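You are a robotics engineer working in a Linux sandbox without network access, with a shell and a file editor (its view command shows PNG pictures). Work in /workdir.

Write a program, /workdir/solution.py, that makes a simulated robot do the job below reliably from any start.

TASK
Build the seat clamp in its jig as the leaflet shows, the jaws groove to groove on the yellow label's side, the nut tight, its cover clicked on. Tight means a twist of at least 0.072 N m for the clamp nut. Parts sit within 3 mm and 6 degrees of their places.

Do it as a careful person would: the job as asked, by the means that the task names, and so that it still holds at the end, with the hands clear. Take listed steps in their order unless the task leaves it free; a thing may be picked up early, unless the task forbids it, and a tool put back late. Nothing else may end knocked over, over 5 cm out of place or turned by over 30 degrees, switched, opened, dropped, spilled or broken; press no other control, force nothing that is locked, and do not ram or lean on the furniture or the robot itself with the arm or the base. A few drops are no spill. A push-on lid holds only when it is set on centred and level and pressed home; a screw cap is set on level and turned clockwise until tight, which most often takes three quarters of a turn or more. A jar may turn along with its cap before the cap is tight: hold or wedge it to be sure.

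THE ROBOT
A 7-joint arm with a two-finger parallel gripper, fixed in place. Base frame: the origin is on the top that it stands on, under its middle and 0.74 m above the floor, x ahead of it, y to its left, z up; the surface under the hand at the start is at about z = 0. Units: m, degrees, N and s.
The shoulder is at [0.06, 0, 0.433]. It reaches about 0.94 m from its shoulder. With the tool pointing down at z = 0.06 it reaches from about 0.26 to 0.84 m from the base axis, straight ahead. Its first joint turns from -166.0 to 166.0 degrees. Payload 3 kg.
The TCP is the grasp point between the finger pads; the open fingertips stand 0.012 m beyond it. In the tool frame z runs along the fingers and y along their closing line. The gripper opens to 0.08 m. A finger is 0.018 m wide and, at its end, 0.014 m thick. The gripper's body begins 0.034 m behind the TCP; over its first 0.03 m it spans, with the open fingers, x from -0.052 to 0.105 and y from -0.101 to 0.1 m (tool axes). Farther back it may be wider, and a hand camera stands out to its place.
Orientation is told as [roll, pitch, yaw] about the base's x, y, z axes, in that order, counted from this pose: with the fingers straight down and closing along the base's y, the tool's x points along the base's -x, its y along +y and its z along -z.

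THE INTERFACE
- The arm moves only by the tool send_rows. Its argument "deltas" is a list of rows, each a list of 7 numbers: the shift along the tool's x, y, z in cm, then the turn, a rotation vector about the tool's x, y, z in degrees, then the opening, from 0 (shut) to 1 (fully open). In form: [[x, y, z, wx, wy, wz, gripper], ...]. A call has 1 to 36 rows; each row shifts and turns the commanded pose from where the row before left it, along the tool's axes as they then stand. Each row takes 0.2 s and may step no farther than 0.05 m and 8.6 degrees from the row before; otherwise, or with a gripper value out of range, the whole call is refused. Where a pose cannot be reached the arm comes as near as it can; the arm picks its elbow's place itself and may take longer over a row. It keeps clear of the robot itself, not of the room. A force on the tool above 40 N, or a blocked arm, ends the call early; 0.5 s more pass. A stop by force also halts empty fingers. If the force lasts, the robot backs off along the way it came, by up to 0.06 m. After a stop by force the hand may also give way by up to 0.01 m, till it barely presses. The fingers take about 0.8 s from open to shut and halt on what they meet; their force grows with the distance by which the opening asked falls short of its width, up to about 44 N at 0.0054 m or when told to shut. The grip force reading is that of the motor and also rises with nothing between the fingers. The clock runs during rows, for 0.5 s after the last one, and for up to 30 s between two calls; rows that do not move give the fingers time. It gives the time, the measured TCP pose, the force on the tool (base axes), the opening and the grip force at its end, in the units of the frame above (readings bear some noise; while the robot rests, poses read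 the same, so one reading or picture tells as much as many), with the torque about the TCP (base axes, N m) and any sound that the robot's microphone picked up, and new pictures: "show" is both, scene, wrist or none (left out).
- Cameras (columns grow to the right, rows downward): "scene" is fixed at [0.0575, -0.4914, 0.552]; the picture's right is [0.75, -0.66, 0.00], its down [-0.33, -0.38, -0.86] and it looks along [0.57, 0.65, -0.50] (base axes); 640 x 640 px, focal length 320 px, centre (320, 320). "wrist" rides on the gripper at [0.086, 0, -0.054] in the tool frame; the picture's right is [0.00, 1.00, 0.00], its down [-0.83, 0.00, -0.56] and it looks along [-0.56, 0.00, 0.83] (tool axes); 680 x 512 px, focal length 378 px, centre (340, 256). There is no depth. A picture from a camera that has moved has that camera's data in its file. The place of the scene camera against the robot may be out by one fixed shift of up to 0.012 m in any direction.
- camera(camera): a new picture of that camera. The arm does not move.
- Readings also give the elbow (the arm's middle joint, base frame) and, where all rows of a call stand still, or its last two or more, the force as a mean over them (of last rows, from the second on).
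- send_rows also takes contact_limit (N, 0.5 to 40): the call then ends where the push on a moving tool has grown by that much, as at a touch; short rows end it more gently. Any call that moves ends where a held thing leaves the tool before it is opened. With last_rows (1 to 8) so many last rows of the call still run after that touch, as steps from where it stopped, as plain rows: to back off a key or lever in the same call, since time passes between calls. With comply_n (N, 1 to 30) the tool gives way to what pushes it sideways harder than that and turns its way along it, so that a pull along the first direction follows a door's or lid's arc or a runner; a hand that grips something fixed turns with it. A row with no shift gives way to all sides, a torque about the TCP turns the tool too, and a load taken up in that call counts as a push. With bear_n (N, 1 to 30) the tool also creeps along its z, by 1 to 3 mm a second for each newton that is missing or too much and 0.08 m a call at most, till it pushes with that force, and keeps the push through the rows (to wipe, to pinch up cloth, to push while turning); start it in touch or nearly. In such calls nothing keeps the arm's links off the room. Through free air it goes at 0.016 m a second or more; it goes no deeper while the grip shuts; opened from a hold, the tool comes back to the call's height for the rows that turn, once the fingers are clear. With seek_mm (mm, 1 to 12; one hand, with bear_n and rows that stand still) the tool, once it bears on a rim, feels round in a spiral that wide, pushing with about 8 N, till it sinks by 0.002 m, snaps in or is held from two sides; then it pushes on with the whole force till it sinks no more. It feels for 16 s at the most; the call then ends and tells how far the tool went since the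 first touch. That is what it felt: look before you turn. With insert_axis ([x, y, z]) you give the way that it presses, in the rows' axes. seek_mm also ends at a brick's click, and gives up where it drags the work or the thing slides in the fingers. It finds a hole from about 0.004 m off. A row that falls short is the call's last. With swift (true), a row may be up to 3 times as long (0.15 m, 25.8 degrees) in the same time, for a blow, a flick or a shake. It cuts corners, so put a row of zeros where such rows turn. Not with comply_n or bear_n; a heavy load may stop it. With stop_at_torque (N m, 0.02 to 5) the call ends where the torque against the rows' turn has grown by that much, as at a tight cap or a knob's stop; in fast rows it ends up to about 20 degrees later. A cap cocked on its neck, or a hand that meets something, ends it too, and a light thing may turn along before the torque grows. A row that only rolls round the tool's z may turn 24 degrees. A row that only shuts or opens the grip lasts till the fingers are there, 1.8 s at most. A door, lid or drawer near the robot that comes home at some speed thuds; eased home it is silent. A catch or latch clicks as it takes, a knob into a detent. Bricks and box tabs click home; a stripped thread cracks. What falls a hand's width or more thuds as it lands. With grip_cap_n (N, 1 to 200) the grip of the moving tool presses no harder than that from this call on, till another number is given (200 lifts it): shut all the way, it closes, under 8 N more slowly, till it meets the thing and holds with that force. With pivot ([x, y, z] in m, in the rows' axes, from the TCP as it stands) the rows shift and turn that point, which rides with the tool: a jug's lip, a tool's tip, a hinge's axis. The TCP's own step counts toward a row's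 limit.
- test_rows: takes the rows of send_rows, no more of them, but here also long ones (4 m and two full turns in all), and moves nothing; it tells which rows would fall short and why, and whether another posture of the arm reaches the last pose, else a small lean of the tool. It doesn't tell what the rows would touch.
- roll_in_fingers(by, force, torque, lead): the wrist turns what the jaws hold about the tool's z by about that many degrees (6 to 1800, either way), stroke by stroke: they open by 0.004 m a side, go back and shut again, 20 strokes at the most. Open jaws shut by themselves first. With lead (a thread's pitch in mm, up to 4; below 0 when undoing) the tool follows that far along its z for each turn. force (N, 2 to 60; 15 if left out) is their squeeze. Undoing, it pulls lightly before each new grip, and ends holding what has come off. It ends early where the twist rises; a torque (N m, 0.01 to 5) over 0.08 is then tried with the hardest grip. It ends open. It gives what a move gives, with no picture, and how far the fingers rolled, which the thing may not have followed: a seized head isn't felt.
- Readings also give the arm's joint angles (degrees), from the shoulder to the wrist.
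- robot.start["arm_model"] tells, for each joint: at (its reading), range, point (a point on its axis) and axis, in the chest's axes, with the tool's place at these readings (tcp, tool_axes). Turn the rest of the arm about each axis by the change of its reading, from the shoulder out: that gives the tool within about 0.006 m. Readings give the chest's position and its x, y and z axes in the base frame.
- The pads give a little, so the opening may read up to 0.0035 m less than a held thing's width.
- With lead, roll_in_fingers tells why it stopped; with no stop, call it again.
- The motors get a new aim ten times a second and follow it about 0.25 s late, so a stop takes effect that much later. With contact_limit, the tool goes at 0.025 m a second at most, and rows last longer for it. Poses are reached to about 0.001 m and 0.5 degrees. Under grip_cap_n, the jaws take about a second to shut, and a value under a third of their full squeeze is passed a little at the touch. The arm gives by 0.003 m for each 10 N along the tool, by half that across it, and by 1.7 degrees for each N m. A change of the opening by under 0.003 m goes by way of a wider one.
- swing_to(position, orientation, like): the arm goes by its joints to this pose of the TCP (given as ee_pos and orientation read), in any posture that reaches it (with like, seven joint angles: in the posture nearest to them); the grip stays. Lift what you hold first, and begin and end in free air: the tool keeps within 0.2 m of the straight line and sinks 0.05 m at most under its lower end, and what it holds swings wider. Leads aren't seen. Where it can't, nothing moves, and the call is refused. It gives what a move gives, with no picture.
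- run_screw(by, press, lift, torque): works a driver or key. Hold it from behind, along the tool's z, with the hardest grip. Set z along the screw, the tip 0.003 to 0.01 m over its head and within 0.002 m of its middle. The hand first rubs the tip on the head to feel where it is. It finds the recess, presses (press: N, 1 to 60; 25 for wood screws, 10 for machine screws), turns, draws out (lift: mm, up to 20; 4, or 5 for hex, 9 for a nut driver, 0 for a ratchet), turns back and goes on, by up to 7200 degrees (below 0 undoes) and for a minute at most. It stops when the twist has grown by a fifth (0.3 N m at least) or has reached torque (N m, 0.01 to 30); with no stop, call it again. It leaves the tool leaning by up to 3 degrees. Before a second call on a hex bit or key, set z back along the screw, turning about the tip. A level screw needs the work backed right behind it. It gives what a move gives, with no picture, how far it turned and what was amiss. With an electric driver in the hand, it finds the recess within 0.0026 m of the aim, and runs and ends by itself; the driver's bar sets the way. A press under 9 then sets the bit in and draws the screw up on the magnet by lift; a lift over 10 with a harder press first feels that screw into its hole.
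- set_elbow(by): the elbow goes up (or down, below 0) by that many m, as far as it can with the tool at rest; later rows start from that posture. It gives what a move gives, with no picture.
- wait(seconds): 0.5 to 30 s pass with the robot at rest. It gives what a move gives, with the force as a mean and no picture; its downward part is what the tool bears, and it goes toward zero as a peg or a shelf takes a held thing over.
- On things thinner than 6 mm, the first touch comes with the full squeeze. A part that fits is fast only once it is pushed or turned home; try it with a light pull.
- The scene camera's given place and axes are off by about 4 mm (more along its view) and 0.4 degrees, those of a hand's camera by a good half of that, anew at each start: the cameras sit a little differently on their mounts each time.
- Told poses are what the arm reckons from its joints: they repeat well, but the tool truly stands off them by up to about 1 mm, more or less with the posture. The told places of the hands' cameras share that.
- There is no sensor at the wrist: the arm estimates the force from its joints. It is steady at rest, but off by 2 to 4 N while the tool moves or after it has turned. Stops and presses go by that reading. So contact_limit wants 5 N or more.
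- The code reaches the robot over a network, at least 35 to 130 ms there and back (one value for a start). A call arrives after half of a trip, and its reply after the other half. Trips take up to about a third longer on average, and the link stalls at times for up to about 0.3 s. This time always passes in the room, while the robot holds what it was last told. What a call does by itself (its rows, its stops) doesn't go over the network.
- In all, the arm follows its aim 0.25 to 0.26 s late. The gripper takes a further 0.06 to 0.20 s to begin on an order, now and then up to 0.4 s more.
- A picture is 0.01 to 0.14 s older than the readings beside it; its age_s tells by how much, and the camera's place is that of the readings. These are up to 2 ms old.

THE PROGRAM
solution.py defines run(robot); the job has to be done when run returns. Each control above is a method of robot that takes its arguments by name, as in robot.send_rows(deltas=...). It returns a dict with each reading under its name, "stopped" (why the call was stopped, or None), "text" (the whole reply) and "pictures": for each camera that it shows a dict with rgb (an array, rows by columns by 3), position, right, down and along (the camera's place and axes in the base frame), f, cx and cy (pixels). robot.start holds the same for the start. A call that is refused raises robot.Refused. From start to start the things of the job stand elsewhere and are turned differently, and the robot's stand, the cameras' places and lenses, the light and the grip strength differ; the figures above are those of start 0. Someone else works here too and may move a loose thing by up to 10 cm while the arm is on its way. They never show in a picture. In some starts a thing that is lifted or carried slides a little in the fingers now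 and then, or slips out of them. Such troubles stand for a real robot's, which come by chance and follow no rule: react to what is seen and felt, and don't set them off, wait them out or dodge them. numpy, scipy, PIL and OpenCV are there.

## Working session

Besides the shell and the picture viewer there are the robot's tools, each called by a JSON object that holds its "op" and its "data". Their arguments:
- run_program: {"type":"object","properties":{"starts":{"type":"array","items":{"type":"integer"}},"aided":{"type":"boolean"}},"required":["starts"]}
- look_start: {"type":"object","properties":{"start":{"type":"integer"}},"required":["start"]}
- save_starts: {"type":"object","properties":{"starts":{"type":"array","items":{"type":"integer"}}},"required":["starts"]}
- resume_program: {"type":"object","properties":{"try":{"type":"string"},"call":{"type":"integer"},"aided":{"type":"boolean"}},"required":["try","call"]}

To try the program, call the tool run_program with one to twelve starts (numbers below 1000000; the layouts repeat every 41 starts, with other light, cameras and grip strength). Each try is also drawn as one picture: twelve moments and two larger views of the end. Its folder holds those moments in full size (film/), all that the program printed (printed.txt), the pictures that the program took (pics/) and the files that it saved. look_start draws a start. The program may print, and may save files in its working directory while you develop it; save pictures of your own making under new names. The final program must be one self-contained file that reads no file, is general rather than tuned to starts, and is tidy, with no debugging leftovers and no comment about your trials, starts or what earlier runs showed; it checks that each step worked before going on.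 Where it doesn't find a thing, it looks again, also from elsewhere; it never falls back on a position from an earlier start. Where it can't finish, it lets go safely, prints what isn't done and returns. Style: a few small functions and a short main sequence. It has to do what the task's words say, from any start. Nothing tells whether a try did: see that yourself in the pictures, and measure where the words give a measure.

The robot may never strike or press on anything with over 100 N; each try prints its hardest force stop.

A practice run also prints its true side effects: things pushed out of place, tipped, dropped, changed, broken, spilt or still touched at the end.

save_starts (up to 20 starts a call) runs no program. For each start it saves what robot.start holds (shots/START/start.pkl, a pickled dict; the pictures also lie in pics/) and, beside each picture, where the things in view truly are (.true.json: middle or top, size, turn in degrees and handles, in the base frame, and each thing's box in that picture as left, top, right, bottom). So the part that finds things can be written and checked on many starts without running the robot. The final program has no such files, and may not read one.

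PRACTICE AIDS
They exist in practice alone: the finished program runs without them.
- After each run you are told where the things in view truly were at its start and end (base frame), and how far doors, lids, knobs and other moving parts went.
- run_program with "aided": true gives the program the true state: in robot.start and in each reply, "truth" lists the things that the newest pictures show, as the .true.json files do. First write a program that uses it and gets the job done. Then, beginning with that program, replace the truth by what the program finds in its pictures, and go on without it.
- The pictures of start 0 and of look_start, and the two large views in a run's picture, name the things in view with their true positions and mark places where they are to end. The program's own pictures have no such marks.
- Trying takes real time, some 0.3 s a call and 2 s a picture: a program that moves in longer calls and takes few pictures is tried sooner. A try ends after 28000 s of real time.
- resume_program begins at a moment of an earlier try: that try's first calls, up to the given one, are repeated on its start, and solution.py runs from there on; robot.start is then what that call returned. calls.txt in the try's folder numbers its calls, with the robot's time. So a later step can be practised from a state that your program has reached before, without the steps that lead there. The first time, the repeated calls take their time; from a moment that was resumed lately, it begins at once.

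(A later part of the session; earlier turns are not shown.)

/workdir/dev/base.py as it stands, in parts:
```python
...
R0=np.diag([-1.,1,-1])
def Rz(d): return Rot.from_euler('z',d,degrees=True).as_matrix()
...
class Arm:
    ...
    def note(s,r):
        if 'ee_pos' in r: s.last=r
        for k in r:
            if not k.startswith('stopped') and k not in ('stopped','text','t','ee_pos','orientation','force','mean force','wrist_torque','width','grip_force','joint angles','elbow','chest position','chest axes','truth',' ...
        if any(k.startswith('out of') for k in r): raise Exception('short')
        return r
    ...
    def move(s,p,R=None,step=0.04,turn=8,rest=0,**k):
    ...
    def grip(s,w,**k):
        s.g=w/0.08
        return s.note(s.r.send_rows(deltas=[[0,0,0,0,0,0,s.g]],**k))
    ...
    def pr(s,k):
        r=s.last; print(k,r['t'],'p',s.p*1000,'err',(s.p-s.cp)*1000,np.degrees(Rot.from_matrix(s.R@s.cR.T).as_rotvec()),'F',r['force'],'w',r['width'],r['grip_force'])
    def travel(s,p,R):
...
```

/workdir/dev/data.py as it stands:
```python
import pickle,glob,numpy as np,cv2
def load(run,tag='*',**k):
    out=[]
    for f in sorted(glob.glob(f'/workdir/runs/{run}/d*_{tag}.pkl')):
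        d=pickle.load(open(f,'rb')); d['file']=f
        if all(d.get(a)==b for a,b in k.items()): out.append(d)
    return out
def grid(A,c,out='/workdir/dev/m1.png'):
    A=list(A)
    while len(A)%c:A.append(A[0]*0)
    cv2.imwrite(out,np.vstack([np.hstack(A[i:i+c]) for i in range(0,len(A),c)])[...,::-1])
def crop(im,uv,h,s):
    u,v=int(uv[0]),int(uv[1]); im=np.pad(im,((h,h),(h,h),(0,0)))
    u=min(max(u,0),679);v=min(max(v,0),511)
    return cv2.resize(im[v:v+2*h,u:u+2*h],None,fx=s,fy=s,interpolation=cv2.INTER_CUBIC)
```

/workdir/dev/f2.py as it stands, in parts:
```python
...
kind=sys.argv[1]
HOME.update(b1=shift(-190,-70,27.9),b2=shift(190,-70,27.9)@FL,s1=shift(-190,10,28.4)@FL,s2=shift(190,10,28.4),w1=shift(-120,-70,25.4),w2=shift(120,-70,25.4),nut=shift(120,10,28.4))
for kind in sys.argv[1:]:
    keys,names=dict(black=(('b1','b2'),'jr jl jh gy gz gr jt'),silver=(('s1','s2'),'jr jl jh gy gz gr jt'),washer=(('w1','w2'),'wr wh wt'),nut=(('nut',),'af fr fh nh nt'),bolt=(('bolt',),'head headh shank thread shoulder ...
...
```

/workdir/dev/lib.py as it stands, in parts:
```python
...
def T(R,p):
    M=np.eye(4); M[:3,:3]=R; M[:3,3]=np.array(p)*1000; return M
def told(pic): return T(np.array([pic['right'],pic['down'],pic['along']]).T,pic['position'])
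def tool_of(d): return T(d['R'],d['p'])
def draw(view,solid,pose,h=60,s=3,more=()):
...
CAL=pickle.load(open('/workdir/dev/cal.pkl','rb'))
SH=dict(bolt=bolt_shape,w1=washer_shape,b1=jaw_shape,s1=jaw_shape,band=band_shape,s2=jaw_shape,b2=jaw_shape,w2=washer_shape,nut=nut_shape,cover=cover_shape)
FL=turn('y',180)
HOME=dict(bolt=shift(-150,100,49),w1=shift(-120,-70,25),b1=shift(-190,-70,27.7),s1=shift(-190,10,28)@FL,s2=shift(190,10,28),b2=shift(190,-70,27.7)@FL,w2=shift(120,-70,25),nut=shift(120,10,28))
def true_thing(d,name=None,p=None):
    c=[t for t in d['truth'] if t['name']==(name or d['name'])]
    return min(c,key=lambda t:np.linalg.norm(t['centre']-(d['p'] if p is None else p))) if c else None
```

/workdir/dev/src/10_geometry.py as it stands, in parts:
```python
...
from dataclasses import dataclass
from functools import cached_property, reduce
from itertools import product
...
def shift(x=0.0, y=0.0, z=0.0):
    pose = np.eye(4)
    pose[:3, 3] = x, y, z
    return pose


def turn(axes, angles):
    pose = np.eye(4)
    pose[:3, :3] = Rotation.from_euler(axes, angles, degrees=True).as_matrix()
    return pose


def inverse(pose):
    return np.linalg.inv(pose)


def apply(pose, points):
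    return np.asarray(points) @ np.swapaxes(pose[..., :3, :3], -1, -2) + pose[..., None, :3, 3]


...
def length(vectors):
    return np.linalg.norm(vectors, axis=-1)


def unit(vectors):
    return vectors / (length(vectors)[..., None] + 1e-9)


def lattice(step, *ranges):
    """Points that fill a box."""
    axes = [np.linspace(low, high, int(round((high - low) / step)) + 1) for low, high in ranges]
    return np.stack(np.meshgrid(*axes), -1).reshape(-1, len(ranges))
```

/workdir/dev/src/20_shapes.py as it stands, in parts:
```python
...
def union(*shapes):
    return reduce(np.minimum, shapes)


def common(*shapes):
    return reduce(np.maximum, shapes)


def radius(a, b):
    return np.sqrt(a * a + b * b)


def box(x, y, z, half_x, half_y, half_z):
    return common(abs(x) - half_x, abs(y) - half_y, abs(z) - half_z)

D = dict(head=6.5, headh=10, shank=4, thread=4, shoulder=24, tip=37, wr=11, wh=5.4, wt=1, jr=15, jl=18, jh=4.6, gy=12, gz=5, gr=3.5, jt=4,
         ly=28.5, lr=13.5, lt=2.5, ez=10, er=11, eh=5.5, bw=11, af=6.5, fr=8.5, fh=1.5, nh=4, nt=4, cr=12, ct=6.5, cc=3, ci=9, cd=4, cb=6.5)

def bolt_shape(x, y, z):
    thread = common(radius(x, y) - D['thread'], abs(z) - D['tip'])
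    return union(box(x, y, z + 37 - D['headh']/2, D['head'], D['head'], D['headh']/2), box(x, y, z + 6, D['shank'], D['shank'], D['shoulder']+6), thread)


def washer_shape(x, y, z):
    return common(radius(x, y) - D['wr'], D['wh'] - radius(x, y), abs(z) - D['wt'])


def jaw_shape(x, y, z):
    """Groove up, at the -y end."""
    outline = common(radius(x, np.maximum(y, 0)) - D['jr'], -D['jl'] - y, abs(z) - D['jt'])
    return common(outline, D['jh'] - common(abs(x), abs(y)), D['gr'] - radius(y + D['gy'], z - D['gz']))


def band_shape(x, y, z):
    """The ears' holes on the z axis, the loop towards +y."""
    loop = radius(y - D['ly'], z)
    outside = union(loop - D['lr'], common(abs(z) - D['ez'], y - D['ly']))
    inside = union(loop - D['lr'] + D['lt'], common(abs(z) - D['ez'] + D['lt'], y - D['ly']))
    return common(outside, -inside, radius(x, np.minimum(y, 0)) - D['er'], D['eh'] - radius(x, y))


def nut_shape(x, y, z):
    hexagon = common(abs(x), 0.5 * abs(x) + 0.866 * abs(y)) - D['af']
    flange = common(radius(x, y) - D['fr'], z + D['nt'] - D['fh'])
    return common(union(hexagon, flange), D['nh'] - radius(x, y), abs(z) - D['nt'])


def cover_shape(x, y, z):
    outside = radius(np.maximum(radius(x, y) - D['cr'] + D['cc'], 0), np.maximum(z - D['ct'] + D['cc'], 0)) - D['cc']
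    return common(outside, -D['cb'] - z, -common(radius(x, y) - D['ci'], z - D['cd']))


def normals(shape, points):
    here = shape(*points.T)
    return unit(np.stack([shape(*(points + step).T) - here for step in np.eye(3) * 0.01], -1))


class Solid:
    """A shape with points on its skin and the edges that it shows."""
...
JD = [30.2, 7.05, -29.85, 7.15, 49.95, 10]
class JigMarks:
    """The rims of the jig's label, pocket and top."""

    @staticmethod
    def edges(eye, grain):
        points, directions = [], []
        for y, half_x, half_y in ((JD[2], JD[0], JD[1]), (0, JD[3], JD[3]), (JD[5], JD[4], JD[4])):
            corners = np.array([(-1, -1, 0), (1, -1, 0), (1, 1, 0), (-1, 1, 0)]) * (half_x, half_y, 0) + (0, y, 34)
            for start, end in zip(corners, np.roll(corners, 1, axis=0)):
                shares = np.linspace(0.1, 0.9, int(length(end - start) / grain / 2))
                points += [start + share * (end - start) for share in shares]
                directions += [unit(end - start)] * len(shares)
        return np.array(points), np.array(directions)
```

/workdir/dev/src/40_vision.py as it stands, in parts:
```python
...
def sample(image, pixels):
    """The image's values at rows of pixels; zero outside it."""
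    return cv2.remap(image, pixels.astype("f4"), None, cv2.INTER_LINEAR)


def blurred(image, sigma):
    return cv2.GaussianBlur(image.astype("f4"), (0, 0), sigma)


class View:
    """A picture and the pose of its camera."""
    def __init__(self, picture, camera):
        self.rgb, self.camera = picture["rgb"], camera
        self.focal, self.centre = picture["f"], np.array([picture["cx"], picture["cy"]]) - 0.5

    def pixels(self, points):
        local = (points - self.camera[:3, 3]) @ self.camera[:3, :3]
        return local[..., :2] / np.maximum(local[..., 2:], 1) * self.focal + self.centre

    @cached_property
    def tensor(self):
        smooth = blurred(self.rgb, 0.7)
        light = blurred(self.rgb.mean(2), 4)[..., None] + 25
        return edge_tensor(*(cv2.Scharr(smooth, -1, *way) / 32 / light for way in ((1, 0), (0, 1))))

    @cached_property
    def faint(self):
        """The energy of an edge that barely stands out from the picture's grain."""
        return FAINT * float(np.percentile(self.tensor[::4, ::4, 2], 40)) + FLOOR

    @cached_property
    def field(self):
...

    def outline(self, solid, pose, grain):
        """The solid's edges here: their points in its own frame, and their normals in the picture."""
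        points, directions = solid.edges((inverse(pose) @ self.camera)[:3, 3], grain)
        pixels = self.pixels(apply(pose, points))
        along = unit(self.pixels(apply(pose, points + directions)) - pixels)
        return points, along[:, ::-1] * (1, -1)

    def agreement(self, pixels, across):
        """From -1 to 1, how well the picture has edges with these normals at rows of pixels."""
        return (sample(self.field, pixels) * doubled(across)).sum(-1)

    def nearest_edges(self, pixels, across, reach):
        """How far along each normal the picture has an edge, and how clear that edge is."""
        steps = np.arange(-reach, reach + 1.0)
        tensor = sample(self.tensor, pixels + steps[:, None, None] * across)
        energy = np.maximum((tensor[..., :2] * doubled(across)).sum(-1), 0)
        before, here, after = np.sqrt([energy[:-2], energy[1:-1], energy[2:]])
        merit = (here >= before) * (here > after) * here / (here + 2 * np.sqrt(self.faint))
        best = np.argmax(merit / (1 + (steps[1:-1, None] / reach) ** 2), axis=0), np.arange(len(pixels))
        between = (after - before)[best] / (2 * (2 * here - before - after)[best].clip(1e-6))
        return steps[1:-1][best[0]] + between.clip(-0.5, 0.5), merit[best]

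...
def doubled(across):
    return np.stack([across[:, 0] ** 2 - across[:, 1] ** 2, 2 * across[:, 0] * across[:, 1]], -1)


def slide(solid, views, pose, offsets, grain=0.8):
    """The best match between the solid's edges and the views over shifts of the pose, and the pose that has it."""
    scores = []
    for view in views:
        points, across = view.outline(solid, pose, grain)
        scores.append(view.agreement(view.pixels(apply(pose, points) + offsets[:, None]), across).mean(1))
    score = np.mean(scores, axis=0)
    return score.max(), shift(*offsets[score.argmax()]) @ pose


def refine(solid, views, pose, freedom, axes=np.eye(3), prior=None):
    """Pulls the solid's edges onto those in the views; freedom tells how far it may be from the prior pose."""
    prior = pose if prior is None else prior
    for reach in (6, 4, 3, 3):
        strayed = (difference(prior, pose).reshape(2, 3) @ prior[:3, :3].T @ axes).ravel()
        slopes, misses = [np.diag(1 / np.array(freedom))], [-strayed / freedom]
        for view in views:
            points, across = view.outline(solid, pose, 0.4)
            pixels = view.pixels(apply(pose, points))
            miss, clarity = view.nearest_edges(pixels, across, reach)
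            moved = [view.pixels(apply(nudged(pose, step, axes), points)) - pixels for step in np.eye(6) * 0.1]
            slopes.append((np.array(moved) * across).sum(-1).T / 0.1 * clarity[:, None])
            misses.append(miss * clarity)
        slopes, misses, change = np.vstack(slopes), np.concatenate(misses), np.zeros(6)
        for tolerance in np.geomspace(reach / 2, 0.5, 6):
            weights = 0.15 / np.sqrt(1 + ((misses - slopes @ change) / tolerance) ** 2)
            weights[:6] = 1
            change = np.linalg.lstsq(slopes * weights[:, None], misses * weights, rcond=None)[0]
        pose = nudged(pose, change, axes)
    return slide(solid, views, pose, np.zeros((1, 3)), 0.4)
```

```bash
cd /workdir && grep -v '##' runs/015_start0/printed.txt | cut -c1-150 | head -60
```

```text
hover0 7.4 p [363.6 412.7  24.3] err [-0.2  -0.37 -0.7 ] [ 0.21 -0.07  0.1 ] F [-0.7, -1.3, -0.1] w 0.0302 0.0
   STOP stopped in row 5: the force on the tool changed by as much as was aske
   touch 9.1 p [363.9 412.8  12. ] err [ 0.1  -0.27 -0.  ] [ 0.07 -0.07  0.1 ] F [-1.5, 0.3, 0.0] w 0.0302 0.1
hover0 11.4 p [363.7 412.7  24.6] err [-0.1  -0.37 -0.4 ] [0.14 0.   0.1 ] F [-0.7, 0.2, -0.1] w 0.0302 0.0
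   STOP stopped in row 5: the force on the tool changed by as much as was aske
   touch 13.1 p [363.8 413.1  11.9] err [-0.    0.03 -0.  ] [0.  0.  0.1] F [-0.4, 0.0, 1.1] w 0.0304 0.5
hover0 15.4 p [363.5 412.7  24.5] err [-0.3  -0.37 -0.5 ] [0.14 0.   0.1 ] F [1.4, 0.3, -0.5] w 0.0302 0.1
   STOP stopped in row 5: the force on the tool changed by as much as was aske
   touch 17.1 p [363.8 413.3  12. ] err [-0.    0.23 -0.  ] [ 0.07 -0.07  0.1 ] F [-1.8, -0.1, 0.4] w 0.0302 0.0
hover0 19.3 p [363.1 412.5  25.4] err [-0.7  -0.57  0.4 ] [ 0.21 -0.07  0.1 ] F [-1.8, -0.7, -0.2] w 0.0302 0.1
   STOP stopped in row 5: the force on the tool changed by as much as was aske
   touch 20.9 p [363.4 412.8  11.9] err [-0.4  -0.27 -0.  ] [ 0.07 -0.07  0.1 ] F [1.8, 1.1, 0.2] w 0.0302 0.1
hover1 23.1 p [363.9 412.9  24.8] err [ 0.1  -0.17 -0.2 ] [0.14 0.   0.1 ] F [0.6, 0.3, 0.2] w 0.0302 0.1
   STOP stopped in row 5: the force on the tool changed by as much as was aske
   touch 24.7 p [363.7 412.9  12.1] err [-0.1  -0.17 -0.  ] [ 0.07 -0.07  0.1 ] F [0.6, 0.2, 0.2] w 0.0302 0.0
hover1 26.9 p [364.3 412.6  24.7] err [ 0.5  -0.47 -0.3 ] [0.14 0.   0.1 ] F [0.0, -0.5, -0.7] w 0.0302 0.0
   STOP stopped in row 5: the force on the tool changed by as much as was aske
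   touch 28.5 p [364.3 412.8  12. ] err [ 0.5  -0.27 -0.  ] [ 0.07 -0.07  0.1 ] F [0.9, 0.4, 2.5] w 0.0302 0.2
hover1 30.9 p [363.3 413.2  24.4] err [-0.5   0.13 -0.6 ] [-0.07  0.21 -0.4 ] F [-0.2, -0.4, 0.9] w 0.0302 0.1
   STOP stopped in row 5: the force on the tool changed by as much as was aske
   touch 32.6 p [363.8 413.7  11.9] err [-0.    0.63 -0.  ] [-0.07  0.07 -0.4 ] F [0.1, 0.8, 0.6] w 0.0302 0.1
hover1 34.8 p [362.8 412.7  24.2] err [-1.   -0.37 -0.8 ] [-0.07  0.21  0.1 ] F [-0.5, 0.7, 0.4] w 0.0302 0.0
   STOP stopped in row 5: the force on the tool changed by as much as was aske
   touch 36.5 p [363.3 413.6  12. ] err [-0.5   0.53 -0.  ] [-0.07  0.07  0.1 ] F [0.9, 0.3, 1.7] w 0.0302 0.1
   STOP stopped in row 11: the force on the tool changed by as much as was ask
pitch -40 23.0 [116.8, 73.0, -46.9, 114.6, 27.8, 35.5, 103.9]
   STOP stopped in row 13: the force on the tool changed by as much as was ask
pitch -30 15.2 [109.9, 66.8, -41.5, 117.1, 31.7, 28.1, 97.1]
   STOP stopped in row 13: the force on the tool changed by as much as was ask
pitch -20 14.5 [100.7, 59.9, -34.7, 119.2, 36.3, 22.3, 87.9]
   STOP stopped in row 13: the force on the tool passed its limit at 40 N (the
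pitch 15 13.799999999999999 [64.8, 48.0, -8.7, 118.9, 66.3, 23.0, 40.3]
   STOP stopped in row 13: the force on the tool passed its limit at 40 N (the
pitch 30 14.8 [55.2, 48.2, -5.1, 117.1, 73.8, 35.0, 27.4]
   STOP stopped in row 14: the force on the tool changed by as much as was ask
pitch 45 14.7 [46.8, 50.9, -3.2, 114.0, 76.3, 49.3, 20.2]
   STOP stopped in row 13: the force on the tool changed by as much as was ask
pitch 55 16.2 [41.8, 53.7, -2.0, 111.2, 75.9, 58.8, 17.5]
   STOP stopped in row 10: the force on the tool changed by as much as was ask
pitch 65 27.799999999999997 [36.9, 56.1, -0.6, 108.6, 74.8, 68.6, 16.3]
   STOP stopped in row 6: the force on the tool changed by as much as was aske
pitch 75 41.0 [32.5, 58.9, 0.9, 105.8, 73.8, 77.8, 15.8]
groove 99.7 p [540.  406.9  32. ] err [-0.58  0.91  0.6 ] [-0.    0.14  0.1 ] F [0.2, -0.6, 1.1] w 0.0211 44.1
up 100.9 p [540.1 406.9  60.3] err [-0.48  0.91  0.3 ] [-0.07  0.07  0.1 ] F [0.5, -0.9, -1.1] w 0.0211 44.0
      [(array([-121.01,  -70.41,   53.  ]), 0)]
down 104.5 p [511.  376.5  26.2] err [-1.29 -1.21  0.2 ] [-0.07  0.21  0.1 ] F [-4.6, -3.7, 1.8] w 0.0393 0.0
      [(array([-80.7 , -68.29,  13.  ]), 0)]
   STOP stopped in row 3: the force on the tool changed by as much as was aske
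touch 105.9 p [510.9 376.6  26.2] err [-1.39 -1.11  0.  ] [-0.    0.14  0.1 ] F [-4.5, -5.7, 3.7] w 0.0393 0.1
grip 107.3 p [512.1 378.1  26. ] err [-0.19  0.39 -0.2 ] [-0.    0.14  0.1 ] F [-0.7, -1.1, -0.2] w 0.0 30.7
      [(array([-80.7 , -68.29,  13.  ]), 0)]
up 109.0 p [512.4 378.4  60. ] err [0.11 0.69 0.  ] [-0.    0.14  0.1 ] F [0.6, 0.1, -0.5] w 0.0 30.1
      [(array([-80.7 , -68.29,  13.  ]), 0)]
```

View /workdir/runs/015_start0/film.png

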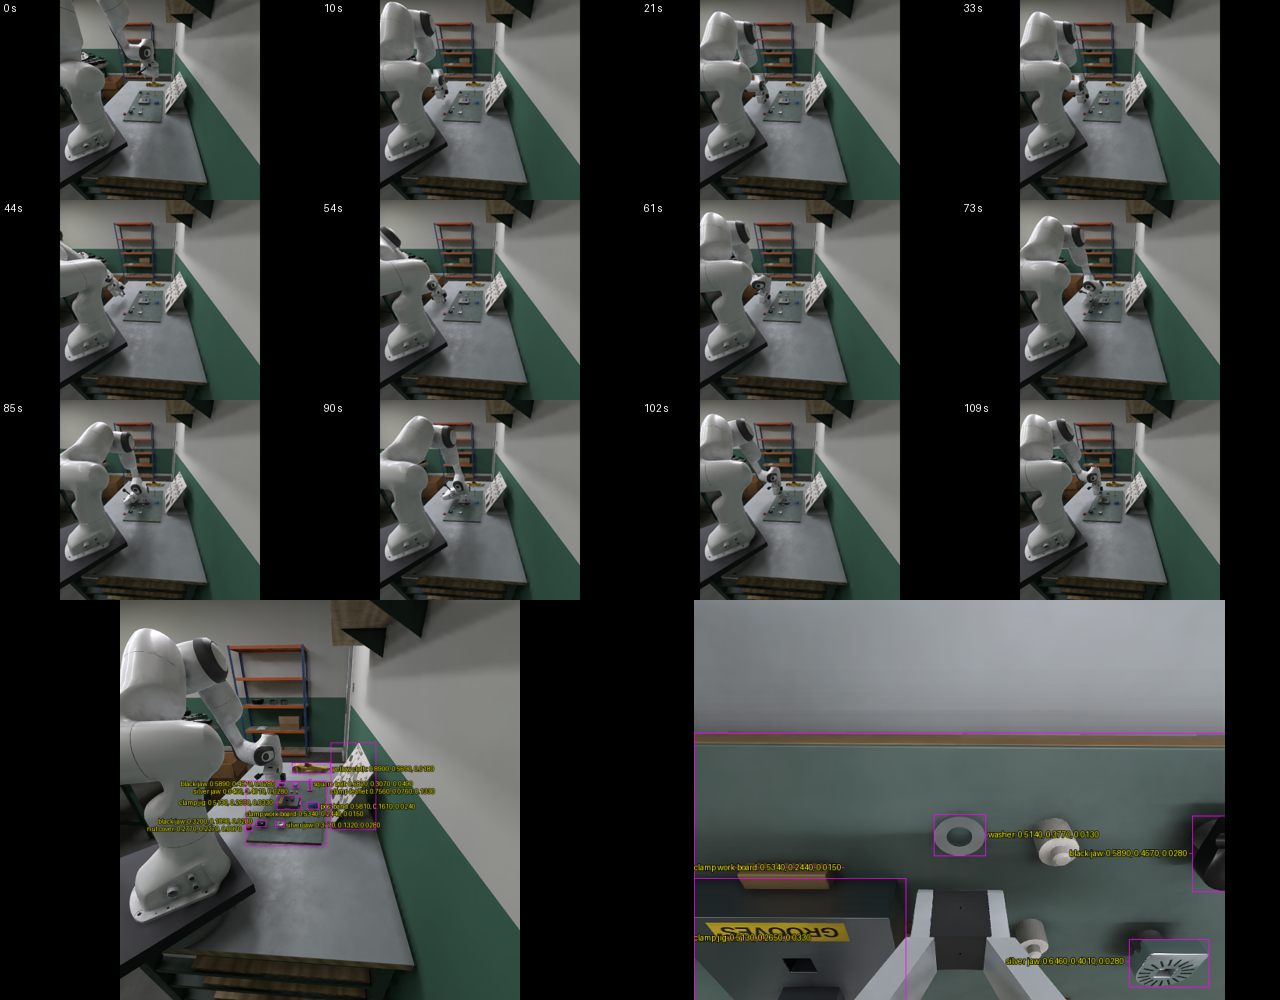

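```bash
cd /workdir/dev && sed -i "s/'taken',/'taken','stops so far',/" base.py && cat > e2.py <<'EOF'
import pickle
def run(robot):
    a=Arm(robot)
    th=robot.start['truth']; b=[t for t in th if t['name']=='square bolt'][0]
    B=Rz(b['yaw']); O=np.array([*b['centre'][:2],0])-B@[-0.15,0.10,0]
    W=lambda x,y,z: O+B@np.array([x,y,z])
    RT=B@Rz(90)@R0
    def tr(k):
        r=robot.camera(camera='wrist'); a.pr(k); print('     ',[(B.T@(t['centre']-O)*1000,t['tilt']) for t in r['truth'] if t['name']=='washer'])
    a.move(W(0,-0.1,0.25)); a.travel(W(-0.12,-0.07,0.1),RT); a.grip(0.036)
    a.move(W(-0.12,-0.07,0.06)); a.move(W(-0.12,-0.07,0.0305),step=0.01,rest=1); a.grip(0); a.pr('groove')
    a.move(W(-0.12,-0.07,0.07),step=0.01)
    for up in (0,0.0005,0.001):
        a.move(W(-0.12,-0.17,0.07)); a.move(W(-0.12,-0.17,0.016),step=0.01); a.grip(0.036); tr('down')
        a.move(W(-0.12,-0.17,0.008),step=0.001,contact_limit=5); a.pr('touch'); a.move(a.cp+[0,0,up]); a.grip(0); tr('grip')
        a.move(W(-0.12,-0.17,0.07),step=0.01); tr('up')
    a.move(W(-0.12,-0.17,0.016),step=0.01); a.grip(0.036)
    sc=robot.start['pictures']['scene']; p=np.array(sc['position'])+0.36*np.array(sc['along'])+[0,0,-0.09]
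    a.move([*a.cp[:2],0.3]); a.travel(np.array([0.45,0,0.3]),R0); out=[]
    for yaw in (49,-41,-131):
        a.travel(p,Rz(yaw)@R0); out.append((a.p,a.R,robot.camera(camera='scene')['pictures']['scene']))
    pickle.dump(out,open('hand.pkl','wb'))
EOF
cat base.py e2.py > ../solution.py
```

```text
(no output)
```

{"op": "run_program", "data": {"starts": [0], "aided": true}}

```text
start 0: the program ran to its end; ended at 56 s after 47 calls; force stops 0; side effects: none; picture: runs/016_start0/film.png
truly, at the start (base frame, m): square bolt middle [0.682, 0.307, 0.049], turned -135.0 degrees; washer middle [0.541, 0.406, 0.025], turned -135.0 degrees; black jaw middle [0.589, 0.457, 0.028], turned -135.0 degrees; silver jaw middle [0.646, 0.401, 0.028], turned 45.0 degrees; post band middle [0.581, 0.161, 0.024], turned -133.0 degrees; silver jaw middle [0.377, 0.132, 0.028], turned -135.0 degrees; black jaw middle [0.32, 0.189, 0.028], turned 45.0 degrees; nut cover middle [0.277, 0.227, 0.007], turned 36.0 degrees; clamp jig middle [0.513, 0.265, 0.033], turned -135.0 degrees; clamp work board middle [0.534, 0.244, 0.015], turned -135.0 degrees; clamp leaflet middle [0.756, 0.076, 0.133], turned -134.0 degrees
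truly, at the end (base frame, m): silver jaw middle [0.377, 0.132, 0.028], turned -135.0 degrees; black jaw middle [0.32, 0.189, 0.028], turned 45.0 degrees; nut cover middle [0.277, 0.227, 0.007], turned 36.0 degrees
groove 8.2 p [541.3 405.8  30.4] err [ 0.72 -0.19 -0.1 ] [ 0.07 -0.07 -0.1 ] F [-0.7, -1.8, 0.5] w 0.0209 43.7
down 13.8 p [470.8 476.6  15.5] err [ 0.93 -0.11 -0.5 ] [ 0.07 -0.07 -0.1 ] F [-1.2, -1.0, -0.3] w 0.0359 0.1
      [(array([-121.01, -169.41,    1.  ]), 0)]
   STOP stopped in row 6: the force on the tool changed by as much as was aske
touch 15.8 p [470.8 476.4  11.7] err [ 0.93 -0.31 -0.  ] [ 0.   0.  -0.1] F [0.7, 0.2, 0.1] w 0.0359 0.2
grip 17.6 p [470.8 476.4  11.7] err [ 0.93 -0.31 -0.  ] [ 0.   0.  -0.1] F [0.4, -0.1, -0.3] w 0.0203 44.6
      [(array([-121.01, -170.82,    3.  ]), 7)]
up 19.5 p [470.5 476.2  70.1] err [ 0.63 -0.51  0.1 ] [ 0.   0.  -0.1] F [-0.2, -1.2, -0.9] w 0.0203 43.8
      [(array([-121.01, -170.82,   62.  ]), 7)]
down 23.2 p [471.1 476.6  15.9] err [ 1.23 -0.11 -0.1 ] [ 0.07 -0.07 -0.1 ] F [0.7, 0.3, 0.0] w 0.0365 0.0
      [(array([-121.72, -170.11,    1.  ]), 0)]
   STOP stopped in row 7: the force on the tool changed by as much as was aske
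touch 25.4 p [471.  476.5  12. ] err [ 1.13 -0.21 -0.  ] [ 0.   0.  -0.1] F [-0.1, -0.3, -0.1] w 0.0365 0.1
grip 27.4 p [471.1 476.6  12. ] err [ 1.23 -0.11 -0.5 ] [ 0.   0.  -0.1] F [0.3, -0.7, -1.1] w 0.0201 43.9
      [(array([-121.72, -168.7 ,    1.  ]), 0)]
up 29.4 p [470.8 476.2  69.9] err [ 0.93 -0.51 -0.1 ] [ 0.   0.  -0.1] F [-0.2, -0.1, -1.2] w 0.0201 44.4
      [(array([-121.01, -169.41,   59.  ]), 0)]
down 33.2 p [471.  476.4  15.6] err [ 1.13 -0.31 -0.4 ] [ 0.   0.  -0.1] F [0.0, -0.6, -1.4] w 0.0363 0.2
      [(array([-121.01, -169.41,    1.  ]), 0)]
   STOP stopped in row 7: the force on the tool changed by as much as was aske
touch 35.4 p [471.1 476.4  11.7] err [ 1.23 -0.31 -0.  ] [ 0.   0.  -0.1] F [-0.7, 0.2, 1.4] w 0.0363 0.2
grip 37.2 p [471.1 476.6  12.8] err [ 1.23 -0.11  0.1 ] [ 0.   0.  -0.1] F [0.1, 0.7, 0.9] w 0.0201 44.1
      [(array([-121.72, -168.7 ,    1.  ]), 0)]
up 39.1 p [470.8 476.2  69.6] err [ 0.93 -0.51 -0.4 ] [ 0.   0.  -0.1] F [0.0, -1.0, 1.0] w 0.0201 43.5
      [(array([-120.3, -168.7,   58. ]), 0)]
```

```bash
cd /workdir/dev && cat > h1.py <<'EOF'
from lib import *
H=pickle.load(open('../runs/016_start0/hand.pkl','rb')); ims=[]
for k,(p,R,pic) in enumerate(H):
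    v=View(pic,told(pic)); Tt=T(R,p)
    a,z=np.meshgrid(np.arange(-130,130,0.5),np.arange(-260,30,0.5))
    P=np.stack([a,a*0,z] if k==1 else [a*0,a,z],-1)
    im=sample(pic['rgb'],v.pixels(P@R.T+Tt[:3,3])); im=(255*(im/255.)**0.7).astype('u1')
    for t in range(-120,130,20):
        im[::4,(t+130)*2]=(255,255,0); cv2.putText(im,str(t),((t+130)*2-12,12),0,0.35,(255,0,0))
    for t in range(-240,30,20):
        im[(t+260)*2,::4]=(255,255,0); cv2.putText(im,str(t),(0,(t+260)*2),0,0.35,(255,0,0))
    ims.append(im); print((inverse(Tt)@v.camera)[:3,3])
grid(ims,3)
EOF
python h1.py
```

```text
[ 309.73    2.25 -273.22]
[  -0.99 -311.68 -270.86]
[-311.79    1.95 -270.65]
```

View /workdir/dev/m1.png

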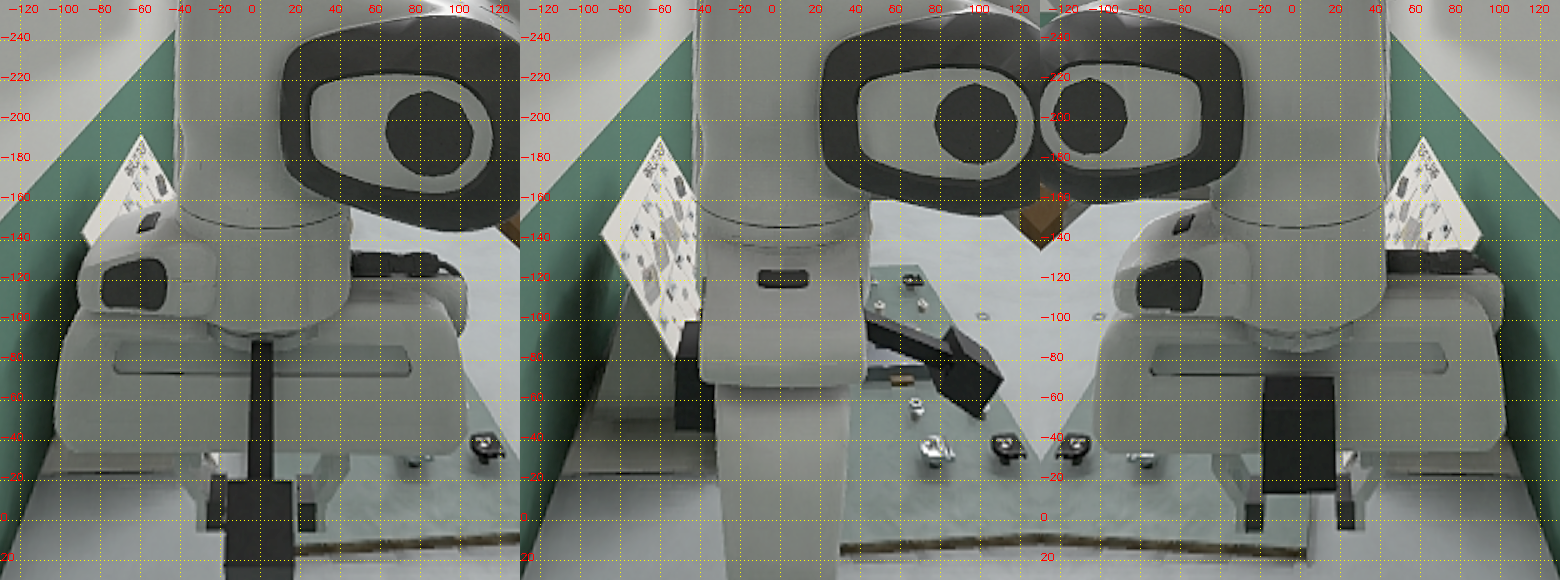

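```bash
cd /workdir/dev && python - <<'EOF'
import re
s=open('src/20_shapes.py').read()
a=s.index("D = dict("); b=s.index("def normals")
s=s[:a]+'''

def bolt_shape(x, y, z):
    """Head down."""
    shank = common(box(x, y, z + 6, 4, 4, 30.5), (abs(x) + abs(y) - 7.1) * 0.707)
    thread = common(radius(x, y) - 3.8, abs(z) - 37)
    return union(box(x, y, z + 31.8, 6.5, 6.5, 5.2), shank, thread)


def washer_shape(x, y, z):
    return common(abs(radius(x, y) - 8.3) - 2.8, abs(z) - 1)


def jaw_shape(x, y, z, half_width, half_height):
    """Groove up, at the -y end."""
    plate = common(radius(x, np.maximum(y, 0)) - half_width, -3.75 - half_width - y, abs(z) - half_height)
    return common(plate, 4.45 - common(abs(x), abs(y)), 3.5 - radius(y + 11.9, z - half_height - 1.3))


def band_shape(x, y, z):
    """The ears' holes on the z axis, the loop towards +y."""
    outside = union(radius(y - 29.1, z) - 13.35, common(abs(z) - 9.9, y - 29.1))
    return common(outside, -1.8 - outside, radius(x, np.minimum(y, 0)) - 11, 5.6 - radius(x, y))


def nut_shape(x, y, z):
    """Flange down, flats towards x."""
    hexagon = common(abs(x), 0.5 * abs(x) + 0.866 * abs(y)) - 6.5
    flange = common(radius(x, y) - 8.6, z + 3.2)
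    return common(union(hexagon, flange), 4.2 - radius(x, y), abs(z) - 4.2)


def cover_shape(x, y, z):
    """Open side down."""
    outside = radius(np.maximum(radius(x, y) - 8.7, 0), np.maximum(z - 3.6, 0)) - 3
    return common(outside, -6.6 - z, -common(radius(x, y) - 9.3, z - 4))


'''+s[b:]
a=s.index("JD = ")
s=s[:a]+'''class JigMarks:
    """The rims of the jig's label and of its top."""

    @staticmethod
    def edges(eye, grain):
        points, directions = [], []
        for y, half_x, half_y in ((-29.8, 30.2, 7.05), (10, 49.9, 49.9)):
            corners = np.array([(-1, -1, 0), (1, -1, 0), (1, 1, 0), (-1, 1, 0)]) * (half_x, half_y, 0) + (0, y, JIG_TOP)
            for start, end in zip(corners, np.roll(corners, 1, axis=0)):
                shares = np.linspace(0.1, 0.9, int(min(length(end - start), 50) / grain / 2))
                points += [start + share * (end - start) for share in shares]
                directions += [unit(end - start)] * len(shares)
        return np.array(points), np.array(directions)


JIG_TOP = 34
'''
open('src/20_shapes.py','w').write(s)
s=open('src/40_vision.py').read()
s=s.replace('''    def outline(self''','''    @cached_property
    def soft_field(self):
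        return blurred(self.field, 2.2)

    def outline(self''')
a=s.index("    def agreement"); b=s.index("    def nearest_edges")
s=s[:a]+s[b:]
a=s.index("def slide"); b=s.index("def refine")
s=s[:a]+'''def match(solid, views, pose):
    """How well the views show the solid's edges at this pose: 0 by chance, 1 at best."""
    scores = []
    for view in views:
        points, across = view.outline(solid, pose, 0.4)
        scores.append((sample(view.field, view.pixels(apply(pose, points))[None]) * doubled(across)).sum(-1).mean())
    return np.mean(scores)


def slide(solid, views, pose, offsets):
    """The best rough match over shifts of the pose, and the pose that has it."""
    scores = np.zeros(len(offsets))
    for view in views:
        points, across = view.outline(solid, pose, solid.size / 28)
        some = slice(None, None, 1 + len(points) // 100)
        pixels = view.pixels(apply(pose, points[some]) + offsets[:, None])
        scores += sample(view.soft_field, pixels).reshape(len(offsets), -1) @ doubled(across[some]).ravel() / pixels.shape[1]
    return scores.max(), shift(*offsets[scores.argmax()]) @ pose


def best(fits, count):
    return sorted(fits, key=lambda fit: -fit[0])[:count]


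def climb(solid, views, fit):
    """Improves a rough match by tipping the solid step by step."""
    offsets = lattice(1.2, (-2.4, 2.4), (-2.4, 2.4), (-2.4, 2.4))
    for angle in (16, 16, 8, 8):
        tips = [shift(*solid.middle) @ turn(axis, way) @ shift(*-solid.middle) for axis in "xyz" for way in (-angle, angle)]
        fit = best([fit] + [slide(solid, views, fit[1] @ tip, offsets) for tip in tips], 1)[0]
    return fit


'''+s[b:]
s=s.replace("    return slide(solid, views, pose, np.zeros((1, 3)), 0.4)","    return match(solid, views, pose), pose")
open('src/40_vision.py','w').write(s)
s=open('src/10_geometry.py').read().replace("cached_property, reduce","cached_property, partial, reduce"); open('src/10_geometry.py','w').write(s)
s=open('lib.py').read()
s=re.sub(r"SH=dict.*","BJ=partial(jaw_shape,half_width=14.7,half_height=3.45);SJ=partial(jaw_shape,half_width=15,half_height=3.9)\nSH=dict(bolt=bolt_shape,w1=washer_shape,b1=BJ,s1=SJ,band=band_shape,s2=SJ,b2=BJ,w2=washer_shape,nut=nut_shape,cover=cover_shape)",s)
s=s.replace("def true_thing","HOME.update(b1=shift(-190,-70,27.9),b2=shift(190,-70,27.9)@FL,s1=shift(-190,10,28.4)@FL,s2=shift(190,10,28.4),w1=shift(-120,-70,25.4),w2=shift(120,-70,25.4),nut=shift(120,10,28.4))\ndef true_thing")
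open('lib.py','w').write(s)
EOF
cat > f3.py <<'EOF'
from lib import *
ims=[]; DOWN=turn('y',180)
for k in SH:
    so=Solid(SH[k]); out=[]
    for s in (0,1,5,6,9,27,34):
        M,J=CAL[s]
        for d in load(f'014_start{s}','hand',key=k):
            if d['width']<0.004: continue
            g=load(f'014_start{s}','grip',key=k)[0]; pre=load(f'014_start{s}','pre',key=k)[0]
            if k in HOME: P=J@HOME[k]
            else:
                t=true_thing(pre); P=shift(*np.array(t['centre'])*1000)@turn('z',t['yaw'])
                if t['tilt']>8: continue
                if k=='band': P=P@turn('x',5)@shift(0,-15.5,0)
                P=refine(so,[View(e['pic'],tool_of(e)@M) for e in load(f'014_start{s}','close',name=d['name'])+[pre]],P,(1,)*6)[1]
            rel=inverse(tool_of(g))@P; rel[1,3]=0
            tool=tool_of(d); v=View(d['pic'],tool@M); t=time.time(); ax=tool[:3,:3]
            s0,p0=refine(so,[v],tool@rel,(.4,.4,.4,1,1,1),ax)
            wrong=turn('y',17)@shift(2.3,0,-5.4)@rel
            off=lattice(1,(-8,8),(0,0),(-4,20))@ax.T
            fits=best([slide(so,[v],tool@turn('y',a)@wrong,off) for a in range(-42,43,6)],3)
            s1,p1=best([refine(so,[v],p,(3,1,3,2,10,2),ax) for _,p in fits],1)[0]
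            e=lambda p:np.r_[(inverse(tool)@p-rel)[:3,3],Rotation.from_matrix((inverse(tool)@p@inverse(rel))[:3,:3]).as_rotvec(degrees=True)[1]]
            print(k,s,f'{s0:.2f} {s1:.2f}',e(p0),e(p1),round(time.time()-t,1))
            if s in (0,6,27): ims.append(draw(v,so,p1,85,1.5))
grid(ims,6)
EOF
export OMP_NUM_THREADS=1 OPENBLAS_NUM_THREADS=1; python f3.py
```

```text
bolt 0 0.39 0.34 [ 0.03 -0.11  0.03  0.06] [-1.88 -0.21  4.07 11.36] 0.5
bolt 1 0.36 0.31 [-0.01  0.25 -0.01 -0.08] [-6.21 -0.09  7.72 -1.54] 0.5
bolt 5 0.21 0.34 [0.   0.02 0.01 0.  ] [-2.9   0.09 12.28 12.25] 0.7
bolt 6 0.40 0.38 [-0.02  0.03 -0.03 -0.06] [-2.2   0.08  0.24  4.02] 0.7
bolt 9 0.42 0.36 [-0.11 -0.01 -0.11 -0.27] [-3.76  0.06  2.23  2.25] 0.8
bolt 27 0.41 0.36 [ 0.01  0.05  0.02 -0.03] [-4.95  0.12  4.42  3.87] 0.8
bolt 34 0.41 0.37 [-0.01 -0.05  0.   -0.09] [-2.93  0.07  4.9  -3.69] 0.6
w1 0 0.45 0.45 [-0.03 -0.09 -0.03  0.03] [-2.18 -0.11  1.44 -1.64] 0.2
w1 1 0.44 0.49 [-0.19  0.17 -0.27  0.06] [-1.34  0.26  0.34 -0.71] 0.3
w1 5 0.55 0.43 [ 0.01  0.06  0.02 -0.01] [ -4.97   0.1  -10.37  31.43] 0.3
w1 6 0.51 0.52 [-0.12  0.   -0.15  0.05] [-2.32 -0.    1.31 -1.39] 0.3
w1 9 0.48 0.50 [-0.19 -0.01 -0.27  0.03] [ -5.53   0.02 -10.58  28.91] 0.3
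w1 27 0.45 0.52 [-0.21  0.06 -0.26  0.12] [-1.67  0.09  0.58 -0.33] 0.3
w1 34 0.51 0.45 [-0.03 -0.07 -0.01  0.07] [ -5.22   0.08 -11.53  32.01] 0.3
b1 0 0.48 0.49 [ 0.06 -0.12  0.06 -0.14] [ 1.76 -0.13  6.63 23.38] 0.3
b1 1 0.46 0.51 [-0.08  0.16 -0.1   0.14] [ 1.29  0.16  6.94 24.51] 0.3
b1 6 0.51 0.56 [-0.06  0.01 -0.07  0.18] [ 0.46 -0.12  8.94 27.47] 0.3
b1 9 0.43 0.56 [-0.12 -0.05 -0.18 -0.02] [ 2.39 -0.06  7.26 28.16] 0.4
b1 27 0.39 0.48 [-0.05  0.01 -0.07 -0.09] [-1.69  0.14 11.22 47.54] 0.3
b1 34 0.49 0.57 [ 0.06 -0.08  0.09 -0.07] [ 3.35 -0.14  8.1  29.64] 0.4
s1 0 0.44 0.39 [0.01 0.01 0.04 0.11] [-5.17 -0.05  6.16 28.93] 0.4
s1 1 0.37 0.42 [-0.03  0.19 -0.03 -0.14] [-4.28  0.14  7.76 35.38] 0.3
s1 6 0.46 0.51 [ 0.    0.1   0.01 -0.24] [-4.59 -0.02  7.96 35.29] 0.3
s1 9 0.44 0.51 [-0.02  0.07 -0.   -0.15] [-1.35 -0.04 10.43 46.57] 0.4
s1 27 0.46 0.51 [-0.11  0.15 -0.13 -0.  ] [-1.3   0.23  0.55 -0.86] 0.3
s1 34 0.44 0.38 [-0.05  0.05 -0.02  0.02] [ 0.11  0.02 11.99 43.18] 0.3
band 0 0.48 0.49 [ 0.01 -0.12 -0.06 -0.45] [-0.16 -0.18  0.09 -0.79] 0.4
band 9 0.54 0.54 [-0.01  0.12  0.02  0.01] [-0.32  0.12  0.36 -0.13] 0.6
band 34 0.52 0.53 [-0.37 -0.06 -0.33 -0.04] [-0.69 -0.05 -0.12 -0.33] 0.6
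s2 0 0.44 0.52 [-0.12 -0.11 -0.15 -0.05] [-0.68 -0.18  9.67 28.46] 0.4
s2 1 0.44 0.46 [-0.08  0.09 -0.09  0.17] [ 0.75  0.1   9.04 28.17] 0.4
s2 5 0.21 0.28 [-0.14 -0.07 -0.2   0.07] [-5.41  0.68  3.27 -3.33] 0.4
s2 6 0.47 0.54 [-0.01 -0.04  0.02  0.17] [-0.77  0.11  8.95 23.5 ] 0.4
s2 9 0.46 0.43 [ 0.02 -0.05  0.04  0.13] [-1.11  0.11  9.14 22.99] 0.4
s2 27 0.42 0.39 [-0.13  0.01 -0.16 -0.03] [-4.57  0.11 11.98 46.06] 0.4
s2 34 0.44 0.41 [-0.1  -0.11 -0.11  0.04] [-4.61 -0.1   9.16 29.57] 0.4
b2 0 0.47 0.45 [-0.11 -0.06 -0.15  0.07] [-0.32 -0.02  0.76  2.27] 0.4
b2 1 0.51 0.43 [0.02 0.21 0.03 0.02] [-1.22  0.35  0.91 -1.59] 0.3
b2 6 0.53 0.56 [-0.01  0.03  0.03  0.  ] [-0.92  0.07  0.77 -0.15] 0.3
b2 9 0.46 0.46 [ 0.01  0.   -0.   -0.09] [-1.52 -0.16  1.98  2.09] 0.3
b2 27 0.35 0.47 [-0.09  0.04 -0.14 -0.06] [-1.04  0.06  0.    0.2 ] 0.3
b2 34 0.47 0.45 [-0.04 -0.02 -0.05  0.06] [-0.4   0.02  0.33  0.53] 0.3
w2 0 0.43 0.42 [-0.25 -0.03 -0.37  0.05] [-6.32  0.02 -7.32 25.66] 0.2
w2 1 0.48 0.47 [-0.11  0.14 -0.14  0.03] [-2.21  0.23  1.32 -1.3 ] 0.2
w2 6 0.54 0.55 [-0.01 -0.02 -0.01  0.03] [-2.27  0.01  1.54 -1.51] 0.2
w2 9 0.49 0.49 [-0.09 -0.01 -0.1   0.02] [ -3.76   0.09 -10.74  28.7 ] 0.2
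w2 27 0.52 0.52 [-0.08  0.04 -0.11  0.05] [-2.39  0.07  1.33 -1.1 ] 0.2
w2 34 0.32 0.39 [-0.29 -0.03 -0.39  0.11] [-3.09 -0.04  1.26 -1.98] 0.2
nut 0 0.36 0.37 [-0.02 -0.05 -0.02 -0.04] [-0.9  -0.08  0.55 -1.19] 0.3
nut 1 0.37 0.35 [-0.02  0.11 -0.01 -0.01] [-2.95  0.17  1.91 -2.47] 0.3
nut 6 0.37 0.38 [ 0.02 -0.02  0.04 -0.06] [-1.04 -0.02  0.74 -1.43] 0.3
nut 9 0.30 0.35 [-0.16 -0.02 -0.19  0.15] [-2.65 -0.08  1.48 -0.09] 0.3
nut 27 0.31 0.34 [-0.09  0.02 -0.12  0.04] [-5.98 -0.03  3.59 -4.34] 0.3
nut 34 0.35 0.43 [-0.23 -0.04 -0.28  0.12] [-1.77 -0.07  0.61 -1.24] 0.3
cover 0 0.53 0.54 [ 0.04 -0.04  0.07  0.01] [-0.52 -0.08  0.61 -0.53] 0.3
cover 1 0.47 0.54 [-0.15  0.13 -0.17  0.05] [-1.83  0.25  0.94 -1.8 ] 0.2
cover 9 0.55 0.54 [ 0.   -0.    0.05  0.03] [-2.45 -0.09  2.04 -4.63] 0.2
cover 27 0.49 0.60 [-0.14  0.06 -0.16  0.04] [-1.62  0.08  0.63 -0.48] 0.2
cover 34 0.39 0.57 [-0.22  0.02 -0.29 -0.02] [-1.03  0.03 -0.17 -0.49] 0.2
```

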